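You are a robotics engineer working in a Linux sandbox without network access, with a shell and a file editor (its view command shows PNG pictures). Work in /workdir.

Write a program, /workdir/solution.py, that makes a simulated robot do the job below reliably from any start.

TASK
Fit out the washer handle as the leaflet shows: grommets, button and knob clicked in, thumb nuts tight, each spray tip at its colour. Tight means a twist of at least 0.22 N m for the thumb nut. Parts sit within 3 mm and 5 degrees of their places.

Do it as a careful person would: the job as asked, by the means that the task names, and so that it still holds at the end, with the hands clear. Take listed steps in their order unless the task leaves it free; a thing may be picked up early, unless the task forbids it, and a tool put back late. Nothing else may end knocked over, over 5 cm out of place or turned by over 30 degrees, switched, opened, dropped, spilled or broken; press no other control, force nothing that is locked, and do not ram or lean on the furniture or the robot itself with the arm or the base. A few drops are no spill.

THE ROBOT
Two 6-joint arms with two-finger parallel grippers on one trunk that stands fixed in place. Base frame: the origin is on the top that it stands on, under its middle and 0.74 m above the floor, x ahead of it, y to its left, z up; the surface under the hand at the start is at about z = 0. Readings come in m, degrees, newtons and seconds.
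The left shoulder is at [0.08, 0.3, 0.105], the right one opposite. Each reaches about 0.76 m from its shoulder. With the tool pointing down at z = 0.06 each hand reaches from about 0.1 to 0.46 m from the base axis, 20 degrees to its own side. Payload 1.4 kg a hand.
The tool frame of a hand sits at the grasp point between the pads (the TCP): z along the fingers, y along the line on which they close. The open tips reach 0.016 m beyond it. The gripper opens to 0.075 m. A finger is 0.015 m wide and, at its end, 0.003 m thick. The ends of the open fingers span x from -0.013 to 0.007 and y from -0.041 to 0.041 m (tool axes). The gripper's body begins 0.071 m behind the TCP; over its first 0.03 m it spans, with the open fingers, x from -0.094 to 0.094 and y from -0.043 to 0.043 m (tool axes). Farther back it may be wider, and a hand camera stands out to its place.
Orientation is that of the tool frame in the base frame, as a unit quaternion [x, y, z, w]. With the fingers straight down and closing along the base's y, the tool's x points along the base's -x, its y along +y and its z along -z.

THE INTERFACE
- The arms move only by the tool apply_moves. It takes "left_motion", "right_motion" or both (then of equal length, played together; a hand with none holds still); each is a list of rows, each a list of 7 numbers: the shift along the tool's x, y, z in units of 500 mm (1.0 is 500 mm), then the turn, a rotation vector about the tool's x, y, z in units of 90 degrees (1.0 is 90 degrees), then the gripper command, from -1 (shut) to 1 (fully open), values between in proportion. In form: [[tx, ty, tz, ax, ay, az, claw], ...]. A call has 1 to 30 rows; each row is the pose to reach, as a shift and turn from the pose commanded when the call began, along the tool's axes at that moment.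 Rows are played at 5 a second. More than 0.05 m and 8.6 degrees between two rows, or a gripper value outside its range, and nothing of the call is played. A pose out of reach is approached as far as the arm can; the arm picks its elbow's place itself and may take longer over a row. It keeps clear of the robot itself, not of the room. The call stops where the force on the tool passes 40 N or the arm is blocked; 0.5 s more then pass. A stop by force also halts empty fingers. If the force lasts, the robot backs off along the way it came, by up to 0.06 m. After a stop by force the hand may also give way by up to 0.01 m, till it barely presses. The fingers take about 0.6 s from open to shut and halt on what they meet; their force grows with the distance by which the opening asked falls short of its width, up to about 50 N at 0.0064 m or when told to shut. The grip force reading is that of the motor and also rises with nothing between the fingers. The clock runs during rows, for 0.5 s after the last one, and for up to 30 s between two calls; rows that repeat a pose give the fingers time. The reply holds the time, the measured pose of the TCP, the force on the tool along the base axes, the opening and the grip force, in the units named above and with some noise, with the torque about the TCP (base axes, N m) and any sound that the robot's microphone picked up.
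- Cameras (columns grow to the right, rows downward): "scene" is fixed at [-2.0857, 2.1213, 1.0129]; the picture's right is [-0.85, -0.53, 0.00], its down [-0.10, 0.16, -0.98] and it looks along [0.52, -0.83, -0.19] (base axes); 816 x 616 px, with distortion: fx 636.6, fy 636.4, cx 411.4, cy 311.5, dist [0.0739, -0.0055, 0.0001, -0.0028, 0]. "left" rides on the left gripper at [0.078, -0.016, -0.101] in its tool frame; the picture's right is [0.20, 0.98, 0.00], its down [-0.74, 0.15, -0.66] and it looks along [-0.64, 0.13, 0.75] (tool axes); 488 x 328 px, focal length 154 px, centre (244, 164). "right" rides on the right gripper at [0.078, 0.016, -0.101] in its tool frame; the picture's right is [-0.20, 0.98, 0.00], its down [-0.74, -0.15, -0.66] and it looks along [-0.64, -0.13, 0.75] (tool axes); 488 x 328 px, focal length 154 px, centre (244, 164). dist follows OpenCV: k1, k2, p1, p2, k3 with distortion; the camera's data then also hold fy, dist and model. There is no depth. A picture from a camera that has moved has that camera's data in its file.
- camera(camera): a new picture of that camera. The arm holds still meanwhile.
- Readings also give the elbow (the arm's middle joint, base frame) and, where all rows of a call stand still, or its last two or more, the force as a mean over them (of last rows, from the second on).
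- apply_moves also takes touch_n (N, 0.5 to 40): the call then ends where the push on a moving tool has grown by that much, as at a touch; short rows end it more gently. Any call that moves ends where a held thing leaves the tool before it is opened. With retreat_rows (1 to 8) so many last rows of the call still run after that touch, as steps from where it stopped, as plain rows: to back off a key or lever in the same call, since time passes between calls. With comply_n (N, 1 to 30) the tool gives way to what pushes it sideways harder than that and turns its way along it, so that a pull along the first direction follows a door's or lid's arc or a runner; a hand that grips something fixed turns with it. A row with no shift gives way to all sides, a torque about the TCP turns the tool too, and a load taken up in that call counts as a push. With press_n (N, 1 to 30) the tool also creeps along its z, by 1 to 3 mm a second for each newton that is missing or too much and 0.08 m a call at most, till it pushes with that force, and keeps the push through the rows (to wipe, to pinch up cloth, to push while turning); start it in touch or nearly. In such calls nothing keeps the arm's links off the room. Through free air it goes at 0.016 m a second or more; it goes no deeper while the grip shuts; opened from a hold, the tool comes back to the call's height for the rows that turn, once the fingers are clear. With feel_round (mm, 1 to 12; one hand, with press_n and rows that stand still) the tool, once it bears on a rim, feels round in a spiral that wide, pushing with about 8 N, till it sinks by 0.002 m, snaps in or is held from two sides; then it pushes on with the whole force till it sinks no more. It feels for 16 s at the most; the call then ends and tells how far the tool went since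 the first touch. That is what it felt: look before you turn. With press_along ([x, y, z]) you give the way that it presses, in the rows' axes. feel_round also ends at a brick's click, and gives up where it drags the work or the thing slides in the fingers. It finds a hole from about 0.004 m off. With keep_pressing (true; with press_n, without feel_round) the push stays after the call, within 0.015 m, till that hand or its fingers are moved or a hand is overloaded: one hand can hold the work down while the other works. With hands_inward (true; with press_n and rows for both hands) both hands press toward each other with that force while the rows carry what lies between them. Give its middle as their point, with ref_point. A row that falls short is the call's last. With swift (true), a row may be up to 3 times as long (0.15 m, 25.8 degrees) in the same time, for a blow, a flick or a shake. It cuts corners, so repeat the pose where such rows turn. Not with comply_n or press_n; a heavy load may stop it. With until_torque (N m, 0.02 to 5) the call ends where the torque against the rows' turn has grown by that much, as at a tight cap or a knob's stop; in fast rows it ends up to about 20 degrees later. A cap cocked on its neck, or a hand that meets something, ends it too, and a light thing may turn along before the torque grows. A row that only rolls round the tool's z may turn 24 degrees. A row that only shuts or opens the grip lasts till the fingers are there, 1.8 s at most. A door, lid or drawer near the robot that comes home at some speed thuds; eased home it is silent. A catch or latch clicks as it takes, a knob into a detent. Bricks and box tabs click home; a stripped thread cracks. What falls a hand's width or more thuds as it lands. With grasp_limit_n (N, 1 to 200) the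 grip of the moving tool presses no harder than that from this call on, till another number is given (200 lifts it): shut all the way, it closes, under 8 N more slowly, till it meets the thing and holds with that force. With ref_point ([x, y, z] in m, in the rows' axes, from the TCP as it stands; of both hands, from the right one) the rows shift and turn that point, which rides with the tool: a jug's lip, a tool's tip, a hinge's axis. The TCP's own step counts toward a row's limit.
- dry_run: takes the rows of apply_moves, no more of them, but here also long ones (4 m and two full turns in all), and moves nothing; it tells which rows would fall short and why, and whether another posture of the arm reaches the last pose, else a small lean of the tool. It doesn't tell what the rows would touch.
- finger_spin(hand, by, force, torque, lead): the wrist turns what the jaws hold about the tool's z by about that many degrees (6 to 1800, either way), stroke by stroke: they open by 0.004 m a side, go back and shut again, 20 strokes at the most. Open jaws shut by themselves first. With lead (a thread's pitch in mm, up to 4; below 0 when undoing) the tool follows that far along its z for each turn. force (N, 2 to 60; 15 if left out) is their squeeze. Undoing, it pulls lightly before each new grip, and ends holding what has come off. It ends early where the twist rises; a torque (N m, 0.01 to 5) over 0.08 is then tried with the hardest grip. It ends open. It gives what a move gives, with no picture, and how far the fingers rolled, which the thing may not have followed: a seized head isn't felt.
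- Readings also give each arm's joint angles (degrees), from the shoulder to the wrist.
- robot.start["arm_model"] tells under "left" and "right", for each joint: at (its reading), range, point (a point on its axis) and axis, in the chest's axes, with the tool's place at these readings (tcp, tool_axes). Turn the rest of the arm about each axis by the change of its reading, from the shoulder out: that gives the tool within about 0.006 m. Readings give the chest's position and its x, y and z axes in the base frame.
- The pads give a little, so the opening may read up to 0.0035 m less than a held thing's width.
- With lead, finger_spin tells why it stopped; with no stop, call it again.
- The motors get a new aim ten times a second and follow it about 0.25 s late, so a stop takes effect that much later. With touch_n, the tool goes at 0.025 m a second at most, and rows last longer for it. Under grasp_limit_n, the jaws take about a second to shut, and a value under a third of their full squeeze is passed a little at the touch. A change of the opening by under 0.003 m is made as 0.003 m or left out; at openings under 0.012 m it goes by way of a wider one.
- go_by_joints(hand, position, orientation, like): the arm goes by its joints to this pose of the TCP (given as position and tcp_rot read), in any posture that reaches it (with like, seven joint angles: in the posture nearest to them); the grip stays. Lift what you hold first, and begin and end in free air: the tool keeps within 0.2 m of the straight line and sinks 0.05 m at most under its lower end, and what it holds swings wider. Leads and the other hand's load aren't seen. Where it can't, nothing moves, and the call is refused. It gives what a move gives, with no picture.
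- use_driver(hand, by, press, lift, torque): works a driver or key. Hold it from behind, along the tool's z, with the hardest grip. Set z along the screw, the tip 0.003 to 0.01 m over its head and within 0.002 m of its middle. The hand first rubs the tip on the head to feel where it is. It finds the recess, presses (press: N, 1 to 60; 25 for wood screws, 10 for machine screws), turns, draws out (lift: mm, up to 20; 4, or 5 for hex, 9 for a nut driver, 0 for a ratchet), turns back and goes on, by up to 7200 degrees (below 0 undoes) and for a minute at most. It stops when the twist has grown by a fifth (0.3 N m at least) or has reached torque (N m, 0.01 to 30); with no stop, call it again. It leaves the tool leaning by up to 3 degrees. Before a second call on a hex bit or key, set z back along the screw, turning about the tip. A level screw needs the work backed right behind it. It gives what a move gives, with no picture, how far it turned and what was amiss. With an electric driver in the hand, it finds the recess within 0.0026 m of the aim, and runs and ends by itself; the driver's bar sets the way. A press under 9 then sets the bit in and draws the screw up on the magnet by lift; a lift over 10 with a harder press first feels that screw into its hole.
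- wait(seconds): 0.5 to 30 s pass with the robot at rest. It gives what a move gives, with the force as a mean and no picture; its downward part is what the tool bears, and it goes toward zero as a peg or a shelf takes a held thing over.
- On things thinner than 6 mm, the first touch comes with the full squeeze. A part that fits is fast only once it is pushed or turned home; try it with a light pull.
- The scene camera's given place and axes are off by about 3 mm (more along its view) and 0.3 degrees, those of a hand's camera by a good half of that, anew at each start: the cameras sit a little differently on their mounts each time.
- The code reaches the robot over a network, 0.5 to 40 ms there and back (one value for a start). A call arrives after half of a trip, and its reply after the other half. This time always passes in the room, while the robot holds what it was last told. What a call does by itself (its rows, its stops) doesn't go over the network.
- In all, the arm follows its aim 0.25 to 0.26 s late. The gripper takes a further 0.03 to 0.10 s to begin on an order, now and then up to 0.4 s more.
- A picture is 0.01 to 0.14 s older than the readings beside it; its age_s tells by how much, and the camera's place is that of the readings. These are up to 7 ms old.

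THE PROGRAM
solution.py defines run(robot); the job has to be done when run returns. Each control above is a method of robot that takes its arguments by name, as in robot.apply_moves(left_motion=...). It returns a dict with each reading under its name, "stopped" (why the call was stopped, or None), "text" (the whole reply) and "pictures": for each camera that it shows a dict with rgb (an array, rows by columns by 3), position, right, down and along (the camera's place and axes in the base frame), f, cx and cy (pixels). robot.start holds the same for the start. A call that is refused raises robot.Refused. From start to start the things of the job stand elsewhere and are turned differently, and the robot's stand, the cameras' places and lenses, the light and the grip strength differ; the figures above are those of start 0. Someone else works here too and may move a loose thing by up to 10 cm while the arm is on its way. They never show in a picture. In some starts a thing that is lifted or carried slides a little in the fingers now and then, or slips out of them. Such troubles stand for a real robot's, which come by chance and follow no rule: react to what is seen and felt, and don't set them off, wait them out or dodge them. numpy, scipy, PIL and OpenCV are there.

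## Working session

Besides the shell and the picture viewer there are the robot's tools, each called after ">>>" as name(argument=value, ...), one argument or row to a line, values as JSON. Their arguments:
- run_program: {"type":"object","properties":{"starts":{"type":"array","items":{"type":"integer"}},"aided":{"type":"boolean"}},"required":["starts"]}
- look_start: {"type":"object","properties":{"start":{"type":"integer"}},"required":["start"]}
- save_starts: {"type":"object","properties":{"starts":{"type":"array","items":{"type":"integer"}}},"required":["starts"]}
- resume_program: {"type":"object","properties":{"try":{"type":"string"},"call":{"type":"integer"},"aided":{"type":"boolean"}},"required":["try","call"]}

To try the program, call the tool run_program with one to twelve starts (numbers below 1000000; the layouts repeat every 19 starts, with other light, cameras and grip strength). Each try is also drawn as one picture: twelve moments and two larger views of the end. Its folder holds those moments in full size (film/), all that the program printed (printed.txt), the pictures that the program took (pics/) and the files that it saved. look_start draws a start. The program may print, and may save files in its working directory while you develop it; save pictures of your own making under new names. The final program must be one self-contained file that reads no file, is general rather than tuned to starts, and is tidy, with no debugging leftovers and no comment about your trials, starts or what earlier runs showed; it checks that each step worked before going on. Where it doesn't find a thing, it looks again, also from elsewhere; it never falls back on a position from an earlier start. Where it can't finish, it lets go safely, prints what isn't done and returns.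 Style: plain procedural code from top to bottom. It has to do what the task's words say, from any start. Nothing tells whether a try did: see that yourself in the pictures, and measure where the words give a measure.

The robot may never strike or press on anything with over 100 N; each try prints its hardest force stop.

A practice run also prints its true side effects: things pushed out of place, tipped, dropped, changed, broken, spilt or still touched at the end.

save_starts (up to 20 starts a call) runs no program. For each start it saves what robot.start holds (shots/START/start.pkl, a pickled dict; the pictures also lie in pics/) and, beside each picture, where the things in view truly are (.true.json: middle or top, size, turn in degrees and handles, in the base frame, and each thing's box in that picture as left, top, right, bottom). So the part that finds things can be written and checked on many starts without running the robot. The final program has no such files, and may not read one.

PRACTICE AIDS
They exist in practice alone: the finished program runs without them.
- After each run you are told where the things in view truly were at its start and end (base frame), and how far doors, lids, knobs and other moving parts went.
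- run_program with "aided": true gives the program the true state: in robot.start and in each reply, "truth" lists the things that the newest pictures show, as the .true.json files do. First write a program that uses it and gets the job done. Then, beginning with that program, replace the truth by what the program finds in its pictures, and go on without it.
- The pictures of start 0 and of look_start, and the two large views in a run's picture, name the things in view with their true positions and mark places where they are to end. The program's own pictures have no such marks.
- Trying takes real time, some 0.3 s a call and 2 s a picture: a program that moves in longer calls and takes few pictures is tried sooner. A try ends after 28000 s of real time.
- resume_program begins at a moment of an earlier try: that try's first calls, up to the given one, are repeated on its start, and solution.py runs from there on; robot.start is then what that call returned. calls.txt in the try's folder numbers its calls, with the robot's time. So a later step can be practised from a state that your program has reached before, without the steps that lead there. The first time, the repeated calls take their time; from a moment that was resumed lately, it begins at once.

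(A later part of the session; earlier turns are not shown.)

>>> run_program(
  starts=[11,2,4,6,17,13],
  aided=true,
)

```text
start 11: the program ran to its end; ended at 1408 s after 906 calls; force stops 0; side effects: pan tip1 is still touched; picture: runs/019_start11/film.png
truly, at the start (base frame, m): washer handle middle [0.34, 0.096, 0.037], turned -91.0 degrees; spray tip middle [0.404, -0.205, 0.029], turned 2.0 degrees; spray tip middle [0.361, -0.21, 0.029], turned 67.0 degrees; spray tip middle [0.258, -0.191, 0.029], turned 62.0 degrees; hose hook middle [0.231, 0.381, 0.04], turned 86.0 degrees; gun holder middle [0.387, 0.356, 0.038], turned -91.0 degrees; tip cleaner middle [0.336, -0.295, 0.033], turned 111.0 degrees; grommet middle [0.333, -0.164, 0.02], turned -91.0 degrees; grommet middle [0.393, -0.165, 0.02], turned -91.0 degrees; grommet middle [0.453, -0.165, 0.02], turned -91.0 degrees; thumb nut middle [0.131, 0.452, 0.009], turned -20.0 degrees; thumb nut middle [0.309, 0.518, 0.021], turned -79.0 degrees; stop button middle [0.363, 0.458, 0.024], turned -3.0 degrees; soap knob middle [0.411, 0.487, 0.021], turned 51.0 degrees; orange t-shirt middle [0.616, -0.284, 0.046], its own corners (two of the hem, then the upper outer ends) [[0.518, -0.241, 0.002], [0.55, -0.26, 0.001], [0.52, -0.324, 0.03], [0.52, -0.309, 0.004]], the middle of its top edge [0.675, -0.305, 0.079], 12% lying open; handle board middle [0.336, 0.096, 0.016], turned -91.0 degrees
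truly, at the end (base frame, m): washer handle middle [0.339, 0.098, 0.037], turned -91.0 degrees; spray tip middle [0.376, 0.197, 0.055], turned 5.0 degrees; spray tip middle [0.248, -0.502, 0.152], turned -46.0 degrees; spray tip middle [0.258, -0.191, 0.029], turned 62.0 degrees; hose hook middle [0.29, 0.244, 0.073], turned -91.0 degrees; gun holder middle [0.277, -0.047, 0.072], turned -91.0 degrees; tip cleaner middle [0.336, -0.295, 0.033], turned 111.0 degrees; grommet middle [0.374, -0.003, 0.047], turned 62.0 degrees; grommet middle [0.376, 0.197, 0.047], turned 74.0 degrees; grommet middle [0.376, 0.147, 0.047], turned -56.0 degrees; grommet middle [0.375, 0.097, 0.047], turned -63.0 degrees; grommet middle [0.375, 0.047, 0.047], turned -63.0 degrees; thumb nut middle [0.257, 0.244, 0.063], turned -59.0 degrees; stop button middle [0.276, 0.163, 0.048], turned -88.0 degrees; soap knob middle [0.275, 0.098, 0.056], turned -25.0 degrees; blue tray middle [0.195, 0.53, -0.196], turned -90.0 degrees
Not done: yellow spray tip, green spray tip, white spray tip, blue spray tip, tip cleaner.
VERDICT ['yellow spray tip unseen', 'green spray tip unseen', 'white spray tip unseen', 'blue spray tip unseen', 'tip cleaner unseen'] {'pick ': 15, 'enter ': 16, 'NOT ENT': 1, 'STOP': 1, 'OFF': 7, 'SLIP': 5, 'UNFIT': 13, 'stock': 3, 'examine': 6}
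cpu 92 wall 2046 MB 468

start 2: the program ran to its end; ended at 1921 s after 1367 calls; force stops 0; side effects: none; picture: runs/019_start2/film.png
truly, at the start (base frame, m): washer handle middle [0.339, 0.09, 0.037], turned -90.0 degrees; spray tip middle [0.321, -0.293, 0.029], turned 120.0 degrees; spray tip middle [0.41, -0.25, 0.033], turned -90.0 degrees; spray tip middle [0.393, -0.293, 0.029], turned 90.0 degrees; spray tip middle [0.26, -0.25, 0.033], turned -90.0 degrees; hose hook middle [0.134, 0.469, 0.028], turned 170.0 degrees; gun holder middle [0.383, 0.35, 0.038], turned -90.0 degrees; tip cleaner middle [0.511, -0.147, 0.021], turned -26.0 degrees; grommet middle [0.215, -0.15, 0.02], turned 176.0 degrees; grommet middle [0.275, -0.17, 0.02], turned -90.0 degrees; grommet middle [0.328, -0.21, 0.02], turned 2.0 degrees; grommet middle [0.395, -0.17, 0.02], turned -90.0 degrees; grommet middle [0.447, -0.208, 0.02], turned 127.0 degrees; thumb nut middle [0.242, 0.4, 0.021], turned 43.0 degrees; thumb nut middle [0.331, 0.454, 0.021], turned -81.0 degrees; stop button middle [0.365, 0.516, 0.024], turned 8.0 degrees
truly, at the end (base frame, m): washer handle middle [0.338, 0.092, 0.037], turned -90.0 degrees; spray tip middle [0.375, 0.141, 0.055], turned -63.0 degrees; spray tip middle [0.374, 0.091, 0.055], turned -94.0 degrees; spray tip middle [0.374, -0.008, 0.055], turned -72.0 degrees; hose hook middle [0.287, 0.237, 0.073], turned -90.0 degrees; gun holder middle [0.276, -0.053, 0.072], turned -90.0 degrees; tip cleaner middle [0.274, 0.026, 0.049], turned -17.0 degrees; grommet middle [0.374, -0.009, 0.047], turned 152.0 degrees; grommet middle [0.374, 0.091, 0.047], turned 102.0 degrees; grommet middle [0.374,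 0.041, 0.047], turned 8.0 degrees; thumb nut middle [0.255, 0.237, 0.063], turned 1.0 degrees; thumb nut middle [0.254, -0.053, 0.063], turned -178.0 degrees; blue tray middle [0.195, 0.53, -0.196], turned -90.0 degrees; folded orange t-shirt middle [0.193, -0.321, -0.17], turned -179.0 degrees; folded orange t-shirt middle [0.198, -0.315, -0.189], turned 179.0 degrees; orange t-shirt middle [0.616, -0.284, 0.046], its own corners (two of the hem, then the upper outer ends) [[0.518, -0.241, 0.002], [0.55, -0.26, 0.001], [0.52, -0.324, 0.03], [0.52, -0.309, 0.004]], the middle of its top edge [0.675, -0.305, 0.079], 12% lying open
All parts are fitted.
VERDICT ['stop button unseen', 'soap knob unseen'] {'pick ': 26, 'enter ': 45, 'NOT ENT': 3, 'NO WAY': 4, 'STOP': 1, 'OFF': 12, 'SLIP': 8, 'UNFIT': 18, 'stock': 5, 'examine': 10}
cpu 129 wall 2735 MB 494

start 4: the program ran to its end; ended at 1485 s after 1118 calls; force stops 0; side effects: none; picture: runs/019_start4/film.png
truly, at the start (base frame, m): washer handle middle [0.339, 0.14, 0.037], turned -90.0 degrees; spray tip middle [0.336, -0.238, 0.029], turned -67.0 degrees; spray tip middle [0.382, -0.234, 0.029], turned -3.0 degrees; spray tip middle [0.365, -0.173, 0.029], turned 71.0 degrees; spray tip middle [0.26, -0.2, 0.033], turned -90.0 degrees; hose hook middle [0.232, 0.433, 0.04], turned 103.0 degrees; gun holder middle [0.443, 0.387, 0.038], turned -89.0 degrees; tip cleaner middle [0.439, -0.268, 0.033], turned -172.0 degrees; grommet middle [0.275, -0.12, 0.02], turned -90.0 degrees; grommet middle [0.335, -0.12, 0.02], turned -90.0 degrees; grommet middle [0.4, -0.094, 0.02], turned 92.0 degrees; grommet middle [0.446, -0.144, 0.02], turned -160.0 degrees; thumb nut middle [0.274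, 0.527, 0.021], turned -164.0 degrees; thumb nut middle [0.339, 0.504, 0.021], turned 22.0 degrees; stop button middle [0.361, 0.589, 0.013], turned -127.0 degrees; soap knob middle [0.493, 0.528, 0.021], turned 146.0 degrees
truly, at the end (base frame, m): washer handle middle [0.337, 0.141, 0.037], turned -90.0 degrees; spray tip middle [0.374, 0.241, 0.055], turned -19.0 degrees; spray tip middle [0.374, 0.191, 0.055], turned 9.0 degrees; spray tip middle [0.374, 0.142, 0.055], turned -169.0 degrees; spray tip middle [0.374, 0.091, 0.055], turned 40.0 degrees; hose hook middle [0.286, 0.287, 0.073], turned -90.0 degrees; gun holder middle [0.277, -0.004, 0.072], turned -90.0 degrees; tip cleaner middle [0.274, 0.076, 0.049], turned -119.0 degrees; grommet middle [0.374, 0.041, 0.047], turned 163.0 degrees; grommet middle [0.374, 0.141, 0.047], turned -41.0 degrees; grommet middle [0.374, 0.191, 0.047], turned -56.0 degrees; grommet middle [0.374, 0.241, 0.047], turned 148.0 degrees; grommet middle [0.374, 0.091, 0.047], turned -134.0 degrees; thumb nut middle [0.254, -0.004, 0.063], turned 73.0 degrees; thumb nut middle [0.254, 0.286, 0.063], turned -55.0 degrees; stop button middle [0.274, 0.206, 0.048], turned 139.0 degrees
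All parts are fitted.
VERDICT ['stop button unseen', 'soap knob unseen'] {'pick ': 19, 'enter ': 29, 'OFF': 8, 'SLIP': 2, 'UNFIT': 14, 'stock': 1, 'examine': 4, 'pop': 2}
cpu 63 wall 2238 MB 475

start 6: the program ran to its end; ended at 1932 s after 1454 calls; force stops 0; side effects: none; picture: runs/019_start6/film.png
truly, at the start (base frame, m): washer handle middle [0.339, 0.09, 0.037], turned -90.0 degrees; spray tip middle [0.332, -0.291, 0.029], turned -64.0 degrees; spray tip middle [0.396, -0.296, 0.029], turned -59.0 degrees; spray tip middle [0.163, -0.288, 0.017], turned -66.0 degrees; spray tip middle [0.36, -0.25, 0.033], turned -90.0 degrees; hose hook middle [0.289, 0.507, 0.04], turned 62.0 degrees; gun holder middle [0.487, 0.506, 0.038], turned 95.0 degrees; tip cleaner middle [0.467, -0.332, 0.019], turned 9.0 degrees; grommet middle [0.15, -0.23, 0.008], turned -50.0 degrees; grommet middle [0.335, -0.17, 0.02], turned -90.0 degrees; grommet middle [0.395, -0.17, 0.02], turned -90.0 degrees; grommet middle [0.479, -0.169, 0.02], turned -143.0 degrees; thumb nut middle [0.212, 0.378, 0.021], turned 162.0 degrees; thumb nut middle [0.31, 0.41, 0.021], turned 25.0 degrees; stop button middle [0.378, 0.433, 0.024], turned -116.0 degrees; soap knob middle [0.442, 0.331, 0.021], turned -91.0 degrees
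truly, at the end (base frame, m): washer handle middle [0.338, 0.092, 0.037], turned -90.0 degrees; spray tip middle [0.376, 0.192, 0.055], turned -78.0 degrees; spray tip middle [0.375, 0.142, 0.056], turned -9.0 degrees; hose hook middle [0.289, 0.238, 0.073], turned -90.0 degrees; gun holder middle [0.276, -0.052, 0.072], turned -90.0 degrees; grommet middle [0.375, 0.192, 0.047], turned -43.0 degrees; grommet middle [0.375, 0.142, 0.048], turned -42.0 degrees; thumb nut middle [0.256, 0.238, 0.063], turned 127.0 degrees; thumb nut middle [0.254, -0.052, 0.063], turned -108.0 degrees; blue tray middle [0.195, 0.53, -0.196], turned -90.0 degrees; folded orange t-shirt middle [0.193, -0.321, -0.17], turned -179.0 degrees; folded orange t-shirt middle [0.198, -0.315, -0.189], turned 179.0 degrees
All parts are fitted.
VERDICT [] {'pick ': 21, 'enter ': 58, 'NOT ENT': 2, 'OFF': 14, 'SLIP': 7, 'UNFIT': 25, 'stock': 4, 'examine': 7, 'pop': 1}
cpu 135 wall 2783 MB 454

start 17: the program ran to its end; ended at 1970 s after 1213 calls; force stops 0; side effects: none; picture: runs/019_start17/film.png
truly, at the start (base frame, m): washer handle middle [0.339, 0.09, 0.037], turned -90.0 degrees; spray tip middle [0.332, -0.293, 0.023], turned -179.0 degrees; spray tip middle [0.423, -0.279, 0.029], turned -74.0 degrees; spray tip middle [0.376, -0.293, 0.029], turned -41.0 degrees; hose hook middle [0.202, 0.484, 0.04], turned -95.0 degrees; gun holder middle [0.437, 0.411, 0.038], turned -30.0 degrees; grommet middle [0.361, -0.219, 0.02], turned -80.0 degrees; grommet middle [0.387, -0.162, 0.02], turned 75.0 degrees; grommet middle [0.455, -0.17, 0.02], turned -90.0 degrees; thumb nut middle [0.19, 0.372, 0.021], turned -29.0 degrees; thumb nut middle [0.29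, 0.43, 0.021], turned -90.0 degrees; stop button middle [0.34, 0.44, 0.024], turned -55.0 degrees; soap knob middle [0.4, 0.509, 0.021], turned -159.0 degrees; orange t-shirt middle [0.616, -0.284, 0.046], its own corners (two of the hem, then the upper outer ends) [[0.518, -0.241, 0.002], [0.55, -0.26, 0.001], [0.52, -0.324, 0.03], [0.52, -0.309, 0.004]], the middle of its top edge [0.675, -0.305, 0.079], 12% lying open; handle board middle [0.335, 0.09, 0.016], turned -90.0 degrees; handle panel leaflet middle [0.617, 0.105, 0.133], turned -90.0 degrees
truly, at the end (base frame, m): washer handle middle [0.338, 0.091, 0.037], turned -90.0 degrees; spray tip middle [0.374, 0.191, 0.055], turned 4.0 degrees; spray tip middle [0.374, 0.141, 0.055], turned -98.0 degrees; spray tip middle [0.139, -0.296, 0.017], turned -21.0 degrees; spray tip middle [0.374, 0.041, 0.055], turned 2.0 degrees; hose hook middle [0.287, 0.237, 0.073], turned -91.0 degrees; gun holder middle [0.277, -0.053, 0.072], turned -90.0 degrees; thumb nut middle [0.255, 0.236, 0.063], turned -116.0 degrees; thumb nut middle [0.254, -0.054, 0.063], turned -179.0 degrees; soap knob middle [0.274, 0.091, 0.056], turned 128.0 degrees; blue tray middle [0.195, 0.53, -0.196], turned -90.0 degrees
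Not done: grommet, green spray tip, blue spray tip.
VERDICT ['grommet unseen', 'green spray tip unseen', 'blue spray tip unseen'] {'pick ': 17, 'enter ': 29, 'NOT ENT': 2, 'NO PLAN': 22, 'OFF': 4, 'SLIP': 8, 'UNFIT': 24, 'stock': 19, 'examine': 5}
cpu 171 wall 2669 MB 447

start 13: the program ran to its end; ended at 1907 s after 1439 calls; force stops 0; side effects: none; picture: runs/019_start13/film.png
truly, at the start (base frame, m): washer handle middle [0.339, 0.19, 0.037], turned -90.0 degrees; spray tip middle [0.345, -0.197, 0.029], turned -119.0 degrees; spray tip middle [0.41, -0.15, 0.033], turned -90.0 degrees; spray tip middle [0.382, -0.196, 0.029], turned -2.0 degrees; hose hook middle [0.252, 0.452, 0.04], turned 88.0 degrees; gun holder middle [0.468, 0.61, 0.038], turned 83.0 degrees; tip cleaner middle [0.484, -0.178, 0.033], turned -169.0 degrees; grommet middle [0.335, -0.07, 0.02], turned -90.0 degrees; grommet middle [0.409, -0.055, 0.02], turned 134.0 degrees; grommet middle [0.455, -0.07, 0.02], turned -90.0 degrees; thumb nut middle [0.222, 0.596, 0.021], turned -92.0 degrees; thumb nut middle [0.304, 0.589, 0.021], turned 118.0 degrees; stop button middle [0.351, 0.658, 0.012], turned 129.0 degrees; soap knob middle [0.489, 0.515, 0.021], turned -167.0 degrees; handle board middle [0.335, 0.19, 0.016], turned -90.0 degrees; handle panel leaflet middle [0.615, 0.201, 0.133], turned -89.0 degrees
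truly, at the end (base frame, m): washer handle middle [0.337, 0.191, 0.037], turned -90.0 degrees; spray tip middle [0.374, 0.241, 0.055], turned -55.0 degrees; spray tip middle [0.374, 0.192, 0.055], turned -37.0 degrees; spray tip middle [0.374, 0.142, 0.055], turned 34.0 degrees; spray tip middle [0.374, 0.092, 0.055], turned -66.0 degrees; hose hook middle [0.286, 0.336, 0.073], turned -90.0 degrees; gun holder middle [0.276, 0.047, 0.072], turned -90.0 degrees; grommet middle [0.374, 0.091, 0.047], turned 13.0 degrees; grommet middle [0.374, 0.141, 0.047], turned -98.0 degrees; grommet middle [0.374, 0.241, 0.047], turned -41.0 degrees; grommet middle [0.374, 0.191, 0.047], turned -72.0 degrees; thumb nut middle [0.253, 0.047, 0.063], turned 114.0 degrees; thumb nut middle [0.254, 0.337, 0.063], turned 61.0 degrees; stop button middle [0.274, 0.257, 0.048], turned 129.0 degrees; soap knob middle [0.274, 0.192, 0.056], turned 23.0 degrees; handle board middle [0.335, 0.19, 0.016], turned -90.0 degrees
All parts are fitted.
VERDICT ['soap knob unseen'] {'pick ': 25, 'enter ': 49, 'NOT ENT': 2, 'OFF': 7, 'SLIP': 4, 'UNFIT': 46, 'stock': 3, 'examine': 7}
cpu 102 wall 2822 MB 479
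```

```bash
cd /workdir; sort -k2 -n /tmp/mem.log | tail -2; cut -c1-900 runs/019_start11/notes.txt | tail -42
```

```text
03:55:38 1271 2713 0.42
03:22:07 1349 2635 2.85
#368 v88 pick soap knob left 1.2 lean8 0.88 [-0.8 0.7 -0.0] e [0.5 0.6 1.2] w28.0 UNFIT 20 0.87 grip 0.78 [-0.1 -0.2 -0.0] hand 0.78 hand 0.83 [0.5 -0.6 0.2] 0 enter [-0.5 -0.3 -9.6] t1.8 4:0.8 9:-0.1 13:-1.0 snap
#368 v88 == soap knob True 533
#388 v93 pick hose hook left 2.6 lean0 0.83 [0.0 0.7 0.0] e [0.0 -0.1 1.1] w29.1 grip 0.92 [0.6 0.4 0.1] hand 0.89 hand 0.73 enter [-1.2 -0.3 -8.1] t2.5 4:-1.4 hand 0.77
#393 v96 seen1 0.68 [0.1 0.7 2.1] t1 seen2 0.78 [-0.5 0.4 0.1] t1
#393 v96 == hose hook True 568
#422 v101 pick gun holder left 1.8 lean16 0.86 [0.3 0.5 -0.1] e [0.3 -0.1 1.0] w43.1 grip 0.86 [-0.1 0.1 0.0] hand 0.88 hand 0.85 enter [-0.3 0.8 -7.2] t0.8 4:-0.3 hand 0.85
#423 v102 seen1 0.81 [0.3 -0.7 0.6] t0
#423 v102 == gun holder True 600
#442 v106 pick thumb nut left 0.8 lean0 0.88 [0.3 0.4 -0.0] e [0.4 0.2 1.0] w32.5 UNFIT 25 0.53 grip 0.83 [0.8 0.5 0.1] hand 0.80 hand 0.64 enter [-0.9 0.4 -6.5] t1.5 4:1.0
#545 v112 seen1 0.62 [-0.0 -0.0 5.2] t0 strokes left 2.4 -310 120 -0.07 -0.02 -0.05 0.03 -0.10 -0.11 0.01 0.00 0.02 0.01 0.03 0.02 -0.00 -0.00 0.06 -0.05 -0.05 0.02 0.56 free -0.04
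#545 v112 == thumb nut True 827
#567 v116 pick thumb nut left 1.0 lean8 0.87 [1.2 0.0 -0.0] e [-0.1 0.2 1.0] w32.5 grip 0.77 [-0.3 0.4 0.1] hand 0.72 hand 0.73 enter [-0.0 0.1 -5.9] t2.0 4:-0.0
#672 v122 seen1 0.78 [-0.1 -0.1 4.8] t1 strokes left 2.5 -350 120 -0.08 -0.05 0.00 -0.04 0.00 -0.00 -0.03 0.05 0.01 -0.01 0.02 -0.05 0.04 -0.01 -0.01 0.02 0.01 0.01 0.51 free 0.01
#672 v122 == thumb nut True 1062
#698 v126 pick red spray tip right 6.1 lean40 0.84 [0.5 1.1 0.1] e [-0.1 0.1 0.9] w19.3 grip 0.67 [0.4 -0.2 0.1] UNFIT 17 0.11 hand 0.67 hand 0.60 enter [0.5 0.3 -5.6] t1.8 4:-1.9 8:-1.9
#699 v127 seen1 0.62 [0.2 -0.2 -0.0] t1
#699 v127 == red spray tip True 1099
#704 v129 examine yellow spray tip 0.83 [90.7 -300.2 29.2] t0
#809 v144 pick yellow spray tip right 4.0 lean32 0.72 [0.4 0.1 -0.1] e [-0.9 -0.5 1.2] w19.3 grip 0.40 [0.1 0.3 0.0] hand 0.49 hand 0.61 [-0.7 -1.4 -3.2] 20 SLIP enter [-3.1 -6.4 -2.5] t20.0 hand 0.58 OFF 9.2 hand 0.39 OFF 1.2 hand 0.35 hand 0.45 enter [-0.2 -0.6 -2.8] t1.0 hand 0.43 [3.1 4.0 2.7] 26 SLIP OFF 74.6 UNFIT 24 0.27 hand 0.61 [-1.0 -1.5 -5.4] 25 SLIP OFF 3.3 hand 0.48 [-1.2 -1.9 7.3] 10 SLIP hand 0.40 enter [0.5 -1.1 5.3] t0.7 hand 0.39 [-0.7 0.0 18.2] 11 SLIP OFF 1.1 hand 0.39 hand 0.39 enter [-0.6 -0.4 -10.2] t2.0 4:-0.3 STOP stopped in row 3 (right hand): the arm was blocked; the commanded pose is now the measured one
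#818 v149 seen1 0.00 [0.0 0.0 0.0] t0 UNFIT 42 0.33 seen2 0.00 [-0.0 0.0 16.0] t0 examine yellow spray tip 0.00 [60.0 50.0 55.2] t0
#836 v154 stock 5 missing []
#840 v156 examine yellow spray tip 0.84 [-24.0 -56.0 57.0] t90
#863 v163 pick yellow spray tip right 10.3 lean50 0.80 [-1.0 1.3 -0.8] e [-0.1 0.3 1.2] w19.0 grip 0.36 [0.4 0.1 0.1] hand 0.00 NOT ENTERED 9.2 down rack 0 [-105.0 -340.0 16.0] t0 2.7 hand 0.02 down rack 0 [-105.0 -340.0 16.0] t0 2.7 hand 0.06 down rack 0 [-105.0 -340.0 16.0] t0 2.8 hand 0.01 down rack 1 [-55.0 -340.0 16.0] t0 2.9 hand 0.00
#863 v163 == yellow spray tip False 1320
#863 v163 == green spray tip False 1320
#863 v163 == white spray tip False 1320
#863 v163 == blue spray tip False 1320
#863 v163 == tip cleaner False 1320
#874 v167 stop button seen3 0.46 [-0.1 1.1 0.7] t5 soap knob seen3 0.82 [0.1 0.2 0.2] t1 hose hook seen3 0.66 [-0.2 0.8 0.1] t1 gun holder seen3 0.64 [-0.0 0.2 -0.0] t0 thumb nut seen3 0.59 [-0.0 -0.1 0.9] t1 thumb nut seen3 0.85 [-0.2 0.1 0.2] t0 red spray tip seen3 0.59 [0.1 -0.0 0.3] t1
#874 v167 == yellow spray tip False 1342
#874 v167 == green spray tip False 1342
#874 v167 == white spray tip False 1342
#874 v167 == blue spray tip False 1342
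#874 v167 == tip cleaner False 1342
#883 v171 stop button seen3 0.43 [0.3 0.6 0.7] t3 soap knob seen3 0.82 [-0.2 0.3 0.4] t1 hose hook seen3 0.71 [-0.2 1.4 -0.2] t1 gun holder seen3 0.66 [-0.1 0.0 0.1] t1 thumb nut seen3 0.52 [-0.2 -0.2 1.0] t2 thumb nut seen3 0.88 [-0.2 0.1 0.3] t0 red spray tip seen3 0.61 [0.4 -0.0 1.4] t2
#883 v171 == yellow spray tip False 1358
#883 v171 == green spray tip False 1358
#883 v171 == white spray tip False 1358
#883 v171 == blue spray tip False 1358
#883 v171 == tip cleaner False 1358
#896 v176 stop button seen3 0.50 [0.3 0.9 0.4] t4 soap knob seen3 0.82 [-0.1 0.1 0.3] t0 hose hook seen3 0.68 [0.1 1.9 -0.8] t2 gun holder seen3 0.70 [0.2 -0.1 -0.2] t0 thumb nut seen3 0.41 [-0.1 -0.2 0.6] t2 thumb nut seen3 0.91 [-0.0 0.0 -0.3] t0 red spray tip seen3 0.66 [0.1 -0.3 -0.0] t1
#907 v180 down rack 2 [-5.0 -340.0 16.0] t0 3.1 hand 0.01 down rack 4 [95.0 -340.0 16.0] t0 3.1 hand 0.00 down rack 1 [-55.0 -340.0 16.0] t0 3.3 hand 0.00 down rack 2 [-5.0 -340.0 16.0] t0 3.5 hand 0.00
```

```bash
cd /workdir && cut -c1-700 runs/019_start11/notes.txt | head -24; cat dev/show.py dev/pv.py; python dev/pv.py 019_start11:130-147
```

```text
#73 v26 UNFIT 22 0.76 UNFIT 21 0.75 stock 26 missing ['stop button']
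#104 v31 pick grommet left 2.2 lean16 0.85 [1.0 0.0 -0.1] e [-0.3 0.4 -0.3] w24.9 grip 0.73 [0.1 -0.3 0.0] hand 0.73 [0.3 0.6 0.1] 0 OFF 2.2 hand 0.82 hand 0.83 enter [0.6 -0.0 -5.5] t0.3 2:-1.0
#116 v33 seen1 0.83 [-0.1 0.0 0.5] t1 push 5:1.4 11:-0.8 16:-2.2 snap
#116 v33 == grommet True 217
#144 v37 pick grommet left 3.5 lean24 0.86 [1.2 0.4 -0.1] e [-0.2 1.0 -0.7] w23.2 grip 0.69 [-0.3 -0.5 0.0] hand 0.69 [0.6 0.5 0.2] 0 hand 0.68 enter [0.1 -0.5 -6.1] t1.2 2:-0.6
#155 v39 seen1 0.88 [0.0 0.1 0.8] t0 push 5:1.8 11:-1.0 16:-2.0 snap
#155 v39 == grommet True 257
#183 v43 pick grommet right 3.3 lean24 0.87 [-0.1 0.2 -0.1] e [0.7 -0.5 1.3] w24.6 grip 0.65 [1.3 0.2 0.1] UNFIT 22 0.08 hand 0.66 hand 0.66 enter [0.2 0.6 -5.6] t1.0 2:-2.5
#193 v45 seen1 0.84 [0.0 0.0 0.7] t1 push 5:-0.3 11:-2.0 16:-5.0 snap
#193 v45 == grommet True 299
#224 v50 pick grommet right 1.8 lean16 0.91 [-0.2 0.3 -0.2] e [-0.5 -0.2 0.0] w24.9 grip 0.80 [-0.2 -0.3 -0.1] hand 0.59 OFF 1.4 hand 0.67 hand 0.78 enter [-0.6 -1.2 -4.7] t0.8 2:-0.3
#234 v52 seen1 0.84 [0.1 -0.1 0.8] t1 push 5:-0.3 11:-1.7 16:-4.6 snap
#234 v52 == grommet True 339
#258 v56 pick grommet right 1.2 lean8 0.82 [-1.6 0.1 -0.1] e [-1.0 -0.6 -0.2] w24.9 grip 0.81 [-0.1 -0.1 -0.0] hand 0.77 hand 0.76 enter [-0.4 -0.3 -3.1] t0.3 2:-2.2
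#270 v58 seen1 0.77 [0.1 -0.1 1.2] t1 push 5:-0.2 11:-1.5 16:-3.6 snap
#270 v58 == grommet True 376
#305 v73 UNFIT 9 1.00 stock 15 missing []
#311 v75 UNFIT 25 0.96 examine stop button 0.64 [43.3 360.0 23.8] t0
#318 v78 pick stop button left 1.0 lean0 0.37 [-0.8 0.9 -0.0] UNFIT 14 0.48 UNFIT 24 0.89 examine stop button 0.67 [42.4 361.8 23.6] t0
#339 v82 pick stop button left 1.0 lean0 0.50 [0.5 -0.6 0.1] e [-0.0 0.0 0.6] w25.5 grip 0.67 [0.3 0.5 0.0] hand 0.49 hand 0.64 enter [-0.6 -0.1 -9.6] t2.3 snap
#339 v82 == stop button True 493
#345 v84 UNFIT 20 0.91 examine soap knob 0.94 [91.6 390.4 20.8] t0
#368 v88 pick soap knob left 1.2 lean8 0.88 [-0.8 0.7 -0.0] e [0.5 0.6 1.2] w28.0 UNFIT 20 0.87 grip 0.78 [-0.1 -0.2 -0.0] hand 0.78 hand 0.83 [0.5 -0.6 0.2] 0 enter [-0.5 -0.3 -9.6] t1.8 4:0.8 9:-0.1 13:-1.0 snap
#368 v88 == soap knob True 533
from harness import *; library(globals())
KINDS={k.name:k for k in TIPS+[CLEANER,GROMMET,NUT,BUTTON,KNOB,HOOK,HOLDER]}
def tiles(run,lo,hi,tags=None,n=170):
    ims=[];L=[]
    for v in light_views(run)[lo:hi+1]:
        for tag,name,T in getattr(v,'fits',[]):
            if tags and tag not in tags and name not in tags: continue
            loaded(v); k=KINDS[name]; c=apply(T,k.middle)
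            p,d=project(v,c); r=max(int((k.radius*1.25+0.012)*v.f/d),12); x,y=np.rint(p).astype(int); s=n/(2*r)
            M=np.array([[-s,0,n/2+s*x],[0,-s,n/2+s*y]],float); im=cv2.warpAffine(v.image,M,(n,n),flags=cv2.INTER_CUBIC); im=(255*(np.clip(im[...,::-1],0,255)/255)**0.65).astype('u1').copy()
            e,_=outline(v,k,T,FIXTURE); P=project(v,apply(T,e[::2,:3]))[0]@M[:,:2].T+M[:,2]; dots(im,(P-0.5).round().astype(int)); ims.append(im); L.append(f'{run.split("start")[1]}:{v.k} {tag}'); v.image=None
    return ims,L
if __name__=='__main__':
    ims=[];L=[]
    for a in sys.argv[1:]:
        run,r,*tags=a.split(':'); a,b=tiles(run,*map(int,r.split('-')),tags); ims+=a; L+=b
    mont(ims[:54],'/tmp/m.png',9,labels=L)
from harness import *
import glob,re
def pics(run):
    F=[f for f in glob.glob(f'/workdir/runs/{run}/pics/*t.png')]
    return sorted(F,key=lambda f:(int(os.path.basename(f).split('_')[0]),f))[2:]
if __name__=='__main__':
    ims=[];L=[]
    for a in sys.argv[1:]:
        run,r=a.split(':'); lo,hi=map(int,r.split('-')); F=pics(run)
        for k in range(lo,hi+1):
            im=cv2.imread(F[k])[::-1,::-1]; im=im[40:220,124:364]; im=(255*(im/255)**0.6).astype('u1')
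            ims.append(cv2.resize(im,None,fx=1.6,fy=1.6,interpolation=cv2.INTER_CUBIC)); L.append(f'{run[-1]} v{k}')
    mont(ims,'/tmp/m.png',4,labels=L)
```

View /tmp/m.png

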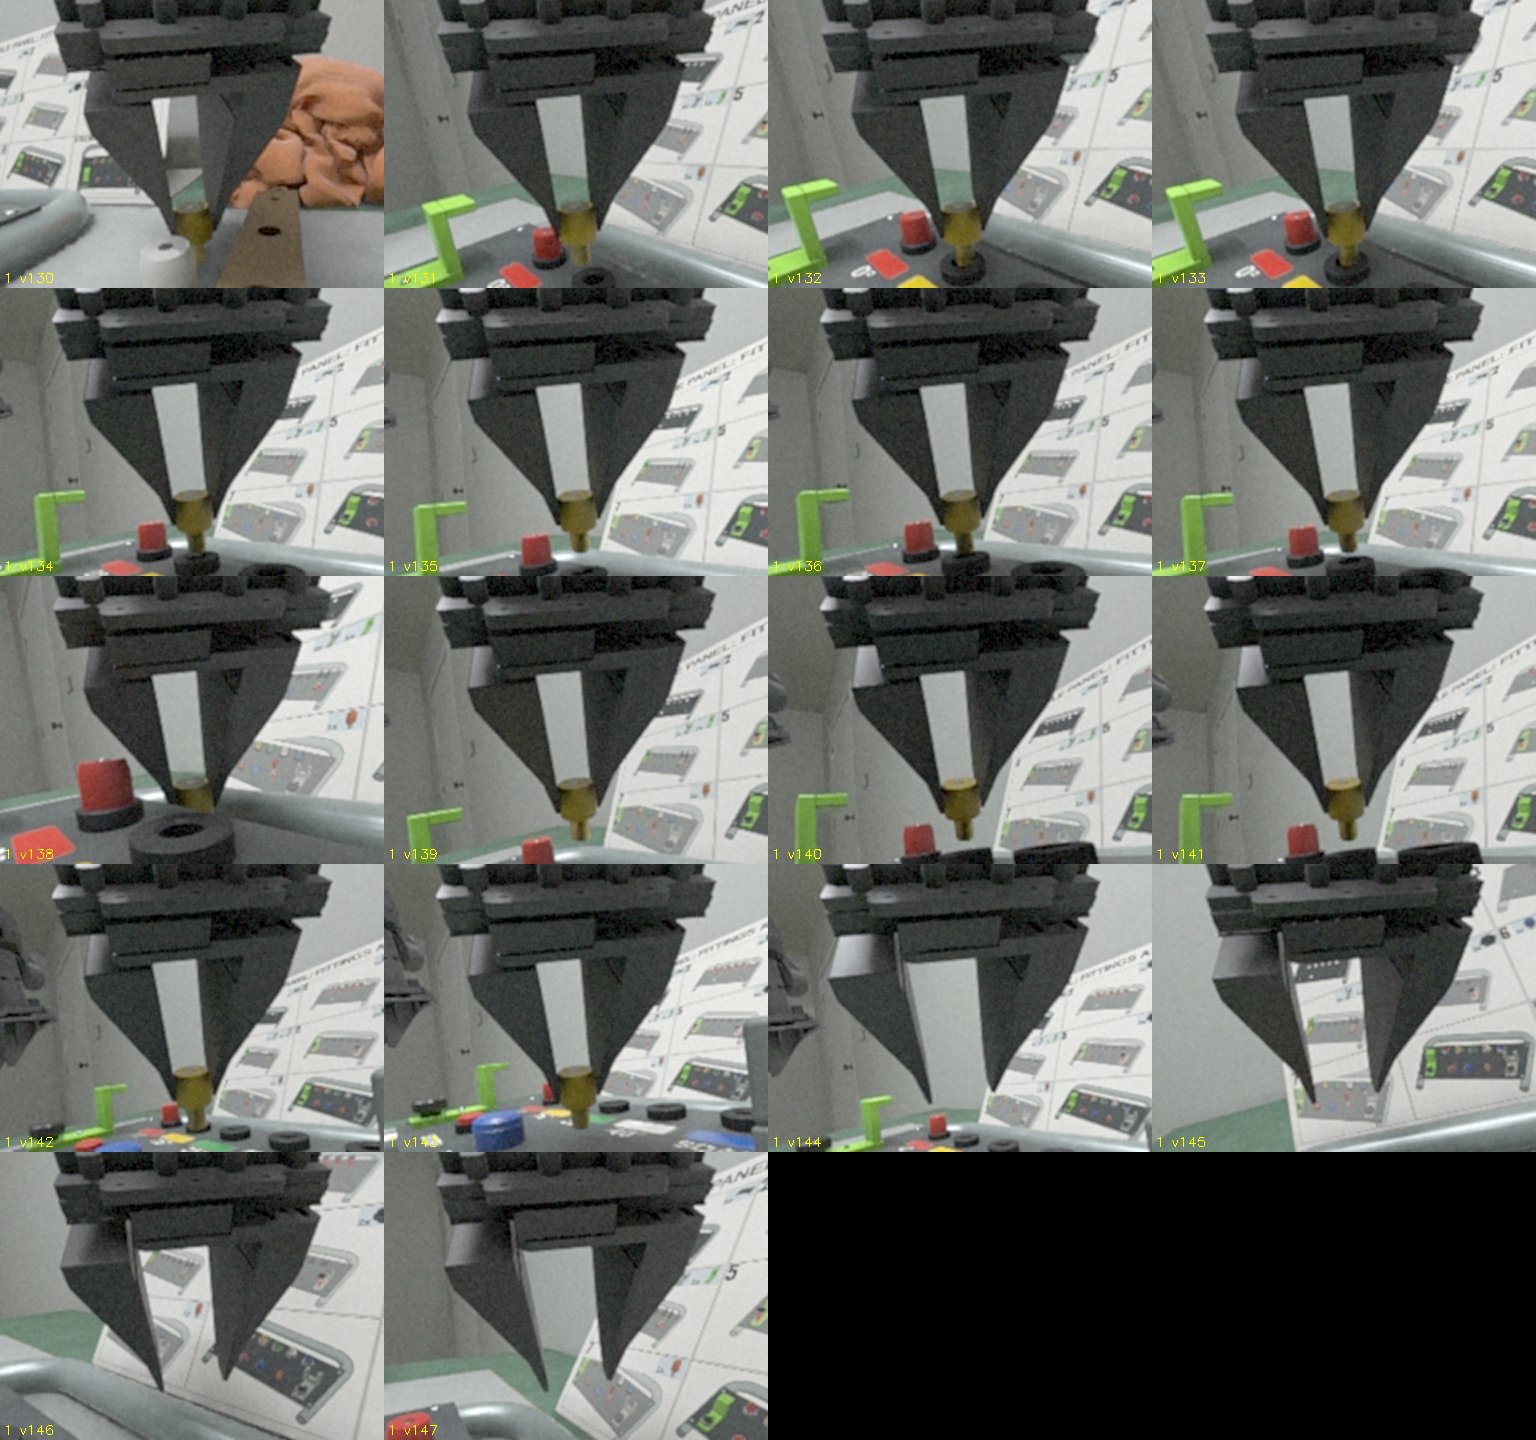

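```bash
cd /workdir && python dev/show.py 019_start11:122-162 && for s in 2 4; do echo "--- $s"; grep -v "== " runs/019_start$s/notes.txt | cut -c1-620 | grep -E "SLIP|OFF|NO|STOP|pop|exam|stock|down"; done
```

```text
--- 2
#73 v25 stock 25 missing []
#100 v29 pick grommet left 3.0 lean24 0.90 [2.1 0.3 -0.1] e [-0.3 1.0 1.1] w25.2 grip 0.75 [0.6 0.4 0.0] hand 0.48 [0.0 0.0 -3.4] 2 SLIP hand 0.52 [-2.2 0.3 -2.4] 17 SLIP enter [-4.1 1.6 -9.5] t18.4 2:-7.3
#109 v34 seen1 0.37 [0.0 -0.0 7.0] t0 seen2 0.26 [-0.3 0.2 7.3] t2 examine grommet 0.28 [52.2 103.2 60.6] t95
#126 v40 stock 6 missing ['grommet']
#135 v43 pick grommet left 1.9 lean16 0.03 [2.3 0.4 0.0] examine grommet 0.02 [-100.7 -239.7 19.0] t0
#147 v48 UNFIT 90 0.45 stock 5 missing []
#173 v52 pick grommet left 3.0 lean24 0.88 [1.1 0.1 -0.0] e [-0.5 0.2 -0.3] w23.3 grip 0.76 [0.4 -1.7 0.1] hand 0.74 hand 0.77 [0.1 0.2 2.2] 0 SLIP enter [0.0 -0.3 -3.2] t0.5 2:1.7
#227 v68 pick grommet right 3.8 lean24 0.90 [0.3 0.1 -0.1] e [-0.1 0.2 1.0] w25.2 grip 0.76 [-0.1 0.1 -0.0] UNFIT 74 0.31 hand 0.79 [0.1 0.2 6.9] 3 SLIP OFF 2.4 hand 0.70 [0.4 0.6 0.5] 0 hand 0.64 enter [0.5 1.4 -0.0] t1.8 hand 0.78 [0.2 -0.2 -1.9] 4 SLIP OFF 2.3 hand 0.80 OFF 2.5 hand 0.77 OFF 2.6 hand 0.82 OFF 2.7 hand 0.77 OFF 2.7 hand 0.79 OFF 2.8 hand 0.71 OFF 2.9 hand 0.78 OFF 2.9 NOT ENTERED 2.8 down 2 0.0 [-176.0 -133.6 1.9] t12 0.3 hand 0.77
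#231 v70 examine grommet 0.84 [-175.3 -134.8 6.3] t1
#250 v74 pick grommet left 1.2 lean1 0.90 [1.3 -2.4 0.1] e [-0.4 -0.8 0.5] w25.2 grip 0.84 [0.2 -0.4 0.0] hand 0.20 [0.6 -0.1 0.2] 0 NOT ENTERED 0.7 down 0 0.0 [-176.0 -12.0 0.0] t0 0.3 hand 0.05
#262 v77 pick grommet left 0.9 lean0 0.03 [0.7 -1.9 0.0] examine grommet 0.17 [-178.3 -24.1 16.1] t136
#272 v82 stock 5 missing []
#272 v82 NO WAY to pick
#272 v82 NO WAY to pick
#272 v82 NO WAY to pick
#272 v82 NO WAY to pick
#307 v90 pick grommet left 1.3 lean0 0.73 [-1.8 -0.5 -0.0] e [-0.7 0.8 0.4] w25.2 grip 0.83 [-0.8 -0.0 -0.1] hand 0.40 [0.7 0.2 0.3] 0 hand 0.46 [0.2 0.3 6.8] 2 SLIP enter [-1.5 -0.1 1.5] t2.9 hand 0.43 [-0.5 0.3 -1.9] 22 SLIP hand 0.36 enter [2.0 -0.2 -2.1] t12.4 hand 0.22 NOT ENTERED 0.9 down 1 0.0 [-176.0 -85.6 1.9] t12 0.8 hand 0.08
#314 v92 examine grommet 0.27 [-166.2 -92.3 15.3] t135
#325 v97 stock 5 missing []
#503 v127 pick grommet right 2.0 lean0 0.79 [-0.1 0.8 -0.1] e [0.3 -0.4 -0.5] w25.2 grip 0.69 [-0.2 -0.7 -0.0] hand 0.75 hand 0.78 enter [0.7 0.9 -0.8] t1.5 hand 0.74 OFF 1.5 hand 0.78 hand 0.69 enter [0.3 0.4 -1.7] t1.2 hand 0.72 hand 0.68 enter [1.6 0.3 -0.0] t0.4 hand 0.70 hand 0.70 enter [1.2 0.3 -0.1] t1.2 hand 0.71 hand 0.71 enter [-0.2 0.2 0.3] t1.7 hand 0.73 OFF 1.5 hand 0.65 hand 0.66 enter [1.3 0.1 0.7] t0.7 hand 0.67 hand 0.68 enter [-0.3 0.2 -3.1] t1.5 2:-0.0
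#544 v133 pick grommet right 1.2 lean8 0.81 [-1.1 0.6 -0.0] e [-0.8 -0.0 1.0] w24.4 grip 0.74 [0.2 0.0 0.0] hand 0.80 hand 0.79 enter [-0.1 0.2 -3.6] t0.0 STOP stopped in row 2 (right hand): the held thing left the tool; the commanded pose is now the measured one
#603 v143 UNFIT 18 1.00 UNFIT 19 0.79 examine soap knob 0.94 [146.6 285.2 20.9] t0
#1095 v212 pick yellow spray tip right 4.3 lean32 0.89 [0.1 -0.1 0.1] e [-0.6 -0.1 -0.0] w19.2 grip 0.51 [-0.3 0.1 -0.0] hand 0.57 hand 0.46 enter [1.6 0.7 -0.7] t1.8 hand 0.54 hand 0.54 enter [1.2 1.4 0.3] t0.2 hand 0.54 hand 0.45 enter [1.0 0.2 -0.6] t0.6 hand 0.52 hand 0.54 enter [1.2 1.3 0.6] t0.8 hand 0.57 hand 0.60 [-1.3 -1.1 -0.7] 10 SLIP enter [-4.2 -2.9 -12.5] t10.7 4:-2.5 8:-1.8
#1102 v215 examine green spray tip 0.46 [-119.3 -299.4 25.0] t93
#1118 v218 pick green spray tip right 17.6 lean11 0.69 [1.4 2.6 -0.4] e [-0.3 0.2 0.5] w19.6 grip 0.56 [0.5 0.2 -0.0] down 1 1.0 [-176.0 -67.1 13.3] t96 0.4 hand 0.69
#1125 v220 examine green spray tip 0.85 [-179.9 -82.9 10.9] t90
#1151 v227 pick green spray tip right 12.9 lean42 0.70 [-1.2 -0.1 0.1] e [-0.3 -1.1 -0.8] w19.6 grip 0.32 [-0.1 -0.5 -0.2] down rack 0 [-105.0 -340.0 16.0] t0 3.5 hand 0.17 down rack 2 [-5.0 -340.0 16.0] t0 3.8 hand 0.00 down rack 0 [-105.0 -340.0 16.0] t0 5.5 hand 0.22 down rack 2 [-5.0 -340.0 16.0] t0 5.8 hand 0.01 down 0 1.0 [-176.0 4.2 4.8] t72 0.7 hand 0.29
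#1156 v229 UNFIT 19 0.28 examine green spray tip 0.86 [-174.5 -15.7 10.1] t89
#1176 v232 pick green spray tip left 16.1 lean15 0.58 [0.6 -2.2 0.5] e [0.0 0.0 1.0] w19.2 grip 0.54 [0.1 0.5 -0.0] down 2 1.0 [84.5 321.4 25.3] t96 1.0 hand 0.81
#1180 v234 UNFIT 18 0.62 examine green spray tip 0.85 [77.7 334.9 23.0] t90
#1295 v256 pick white spray tip right 1.7 lean16 0.87 [0.0 0.2 0.0] e [0.0 -0.4 0.5] w19.2 grip 0.75 [0.1 -0.5 0.0] hand 0.81 hand 0.74 enter [2.4 0.4 0.6] t0.8 hand 0.73 OFF 1.8 hand 0.85 hand 0.62 enter [-0.7 -0.7 -12.6] t1.6 4:-1.7 8:-0.4
--- 4
#72 v25 UNFIT 12 0.48 stock 25 missing []
#280 v61 UNFIT 14 0.54 UNFIT 8 1.00 examine stop button 0.74 [45.5 448.6 13.7] t68
#298 v64 pick stop button left 7.3 lean4 0.81 [-0.0 -1.5 -0.3] e [-0.1 0.7 0.5] w24.7 grip 0.82 [0.1 -0.0 -0.0] down 2 0.0 [-178.4 -127.9 4.0] t24 2.1 hand 0.58 [0.5 -0.8 0.4] 13 SLIP
#302 v66 examine stop button 0.77 [-171.7 -136.3 13.3] t68
#321 v69 pick stop button left 6.6 lean12 0.78 [0.2 -0.4 -0.1] e [0.5 0.7 -0.5] w25.5 grip 0.81 [0.4 -0.2 0.0] down 2 0.0 [-178.4 -127.9 4.0] t24 1.3 hand 0.60
#328 v71 examine stop button 0.76 [-183.8 -115.3 12.5] t1
#351 v75 pick stop button left 1.1 lean1 0.62 [1.4 -0.7 -0.0] e [-0.0 0.5 -0.3] w25.2 grip 0.74 [-0.3 0.6 -0.0] hand 0.56 hand 0.61 enter [-1.2 0.2 -9.3] t3.0 4:1.1 snap pop
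#358 v77 seen1 0.51 [-0.0 0.0 1.3] t0 push snap pop snap
#362 v79 UNFIT 5 1.00 UNFIT 10 0.77 examine soap knob 0.92 [177.5 386.7 21.0] t0
#463 v96 UNFIT 19 0.68 pick gun holder left 1.2 lean8 0.84 [0.4 0.8 -0.1] e [-0.2 0.6 1.1] w42.9 UNFIT 19 0.86 grip 0.88 [-0.8 0.1 -0.0] hand 0.85 OFF 2.3 hand 0.83 OFF 1.5 hand 0.83 hand 0.79 enter [-0.2 0.3 -8.6] t1.8 4:-0.2 hand 0.77
#831 v132 pick red spray tip left 5.8 lean40 0.86 [1.2 -0.0 -0.0] e [-0.2 -0.3 -0.5] w19.2 grip 0.59 [0.1 -0.2 0.0] hand 0.71 hand 0.60 enter [0.5 0.7 -0.4] t1.2 hand 0.65 hand 0.60 enter [0.4 0.1 -0.6] t1.6 hand 0.66 hand 0.67 enter [0.7 -0.4 1.6] t2.0 hand 0.66 hand 0.60 [0.1 0.1 -1.9] 8 SLIP enter [-2.5 1.5 -12.4] t9.8 4:2.5 8:-1.5
#911 v146 pick yellow spray tip right 6.5 lean40 0.78 [0.6 -0.4 0.2] e [-0.3 -0.3 -0.0] w19.2 grip 0.61 [-0.4 -0.1 -0.1] hand 0.66 hand 0.62 enter [1.2 -0.8 -0.6] t0.2 hand 0.64 hand 0.58 enter [0.2 -0.3 -0.9] t0.7 hand 0.62 hand 0.61 enter [-0.0 -0.6 0.7] t1.3 hand 0.64 hand 0.63 enter [0.8 1.0 0.1] t1.5 hand 0.62 OFF 2.0 hand 0.61 hand 0.53 enter [-1.2 -1.1 -6.2] t0.4 4:-0.5 8:-1.5
#1026 v166 pick white spray tip right 3.5 lean24 0.69 [0.7 0.3 0.0] e [-0.8 -0.8 0.5] w19.2 grip 0.63 [0.1 0.0 -0.0] hand 0.75 hand 0.72 enter [0.3 0.1 -2.4] t0.9 hand 0.78 OFF 2.1 hand 0.77 OFF 1.2 hand 0.73 hand 0.75 enter [0.4 1.0 1.0] t2.2 hand 0.76 OFF 1.4 hand 0.78 OFF 1.9 hand 0.73 hand 0.69 enter [-1.1 -1.5 -12.7] t1.4 4:-0.5 8:-0.8
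#1098 v179 pick tip cleaner right 1.0 lean8 0.80 [-0.1 1.1 -0.1] e [-0.1 0.2 0.9] w13.5 grip 0.73 [0.7 -0.0 -0.0] hand 0.77 OFF 1.8 hand 0.74 hand 0.67 enter [-0.8 1.1 -1.9] t1.3 hand 0.75 hand 0.80 enter [-0.3 -1.2 -14.2] t1.8 4:-0.7
```

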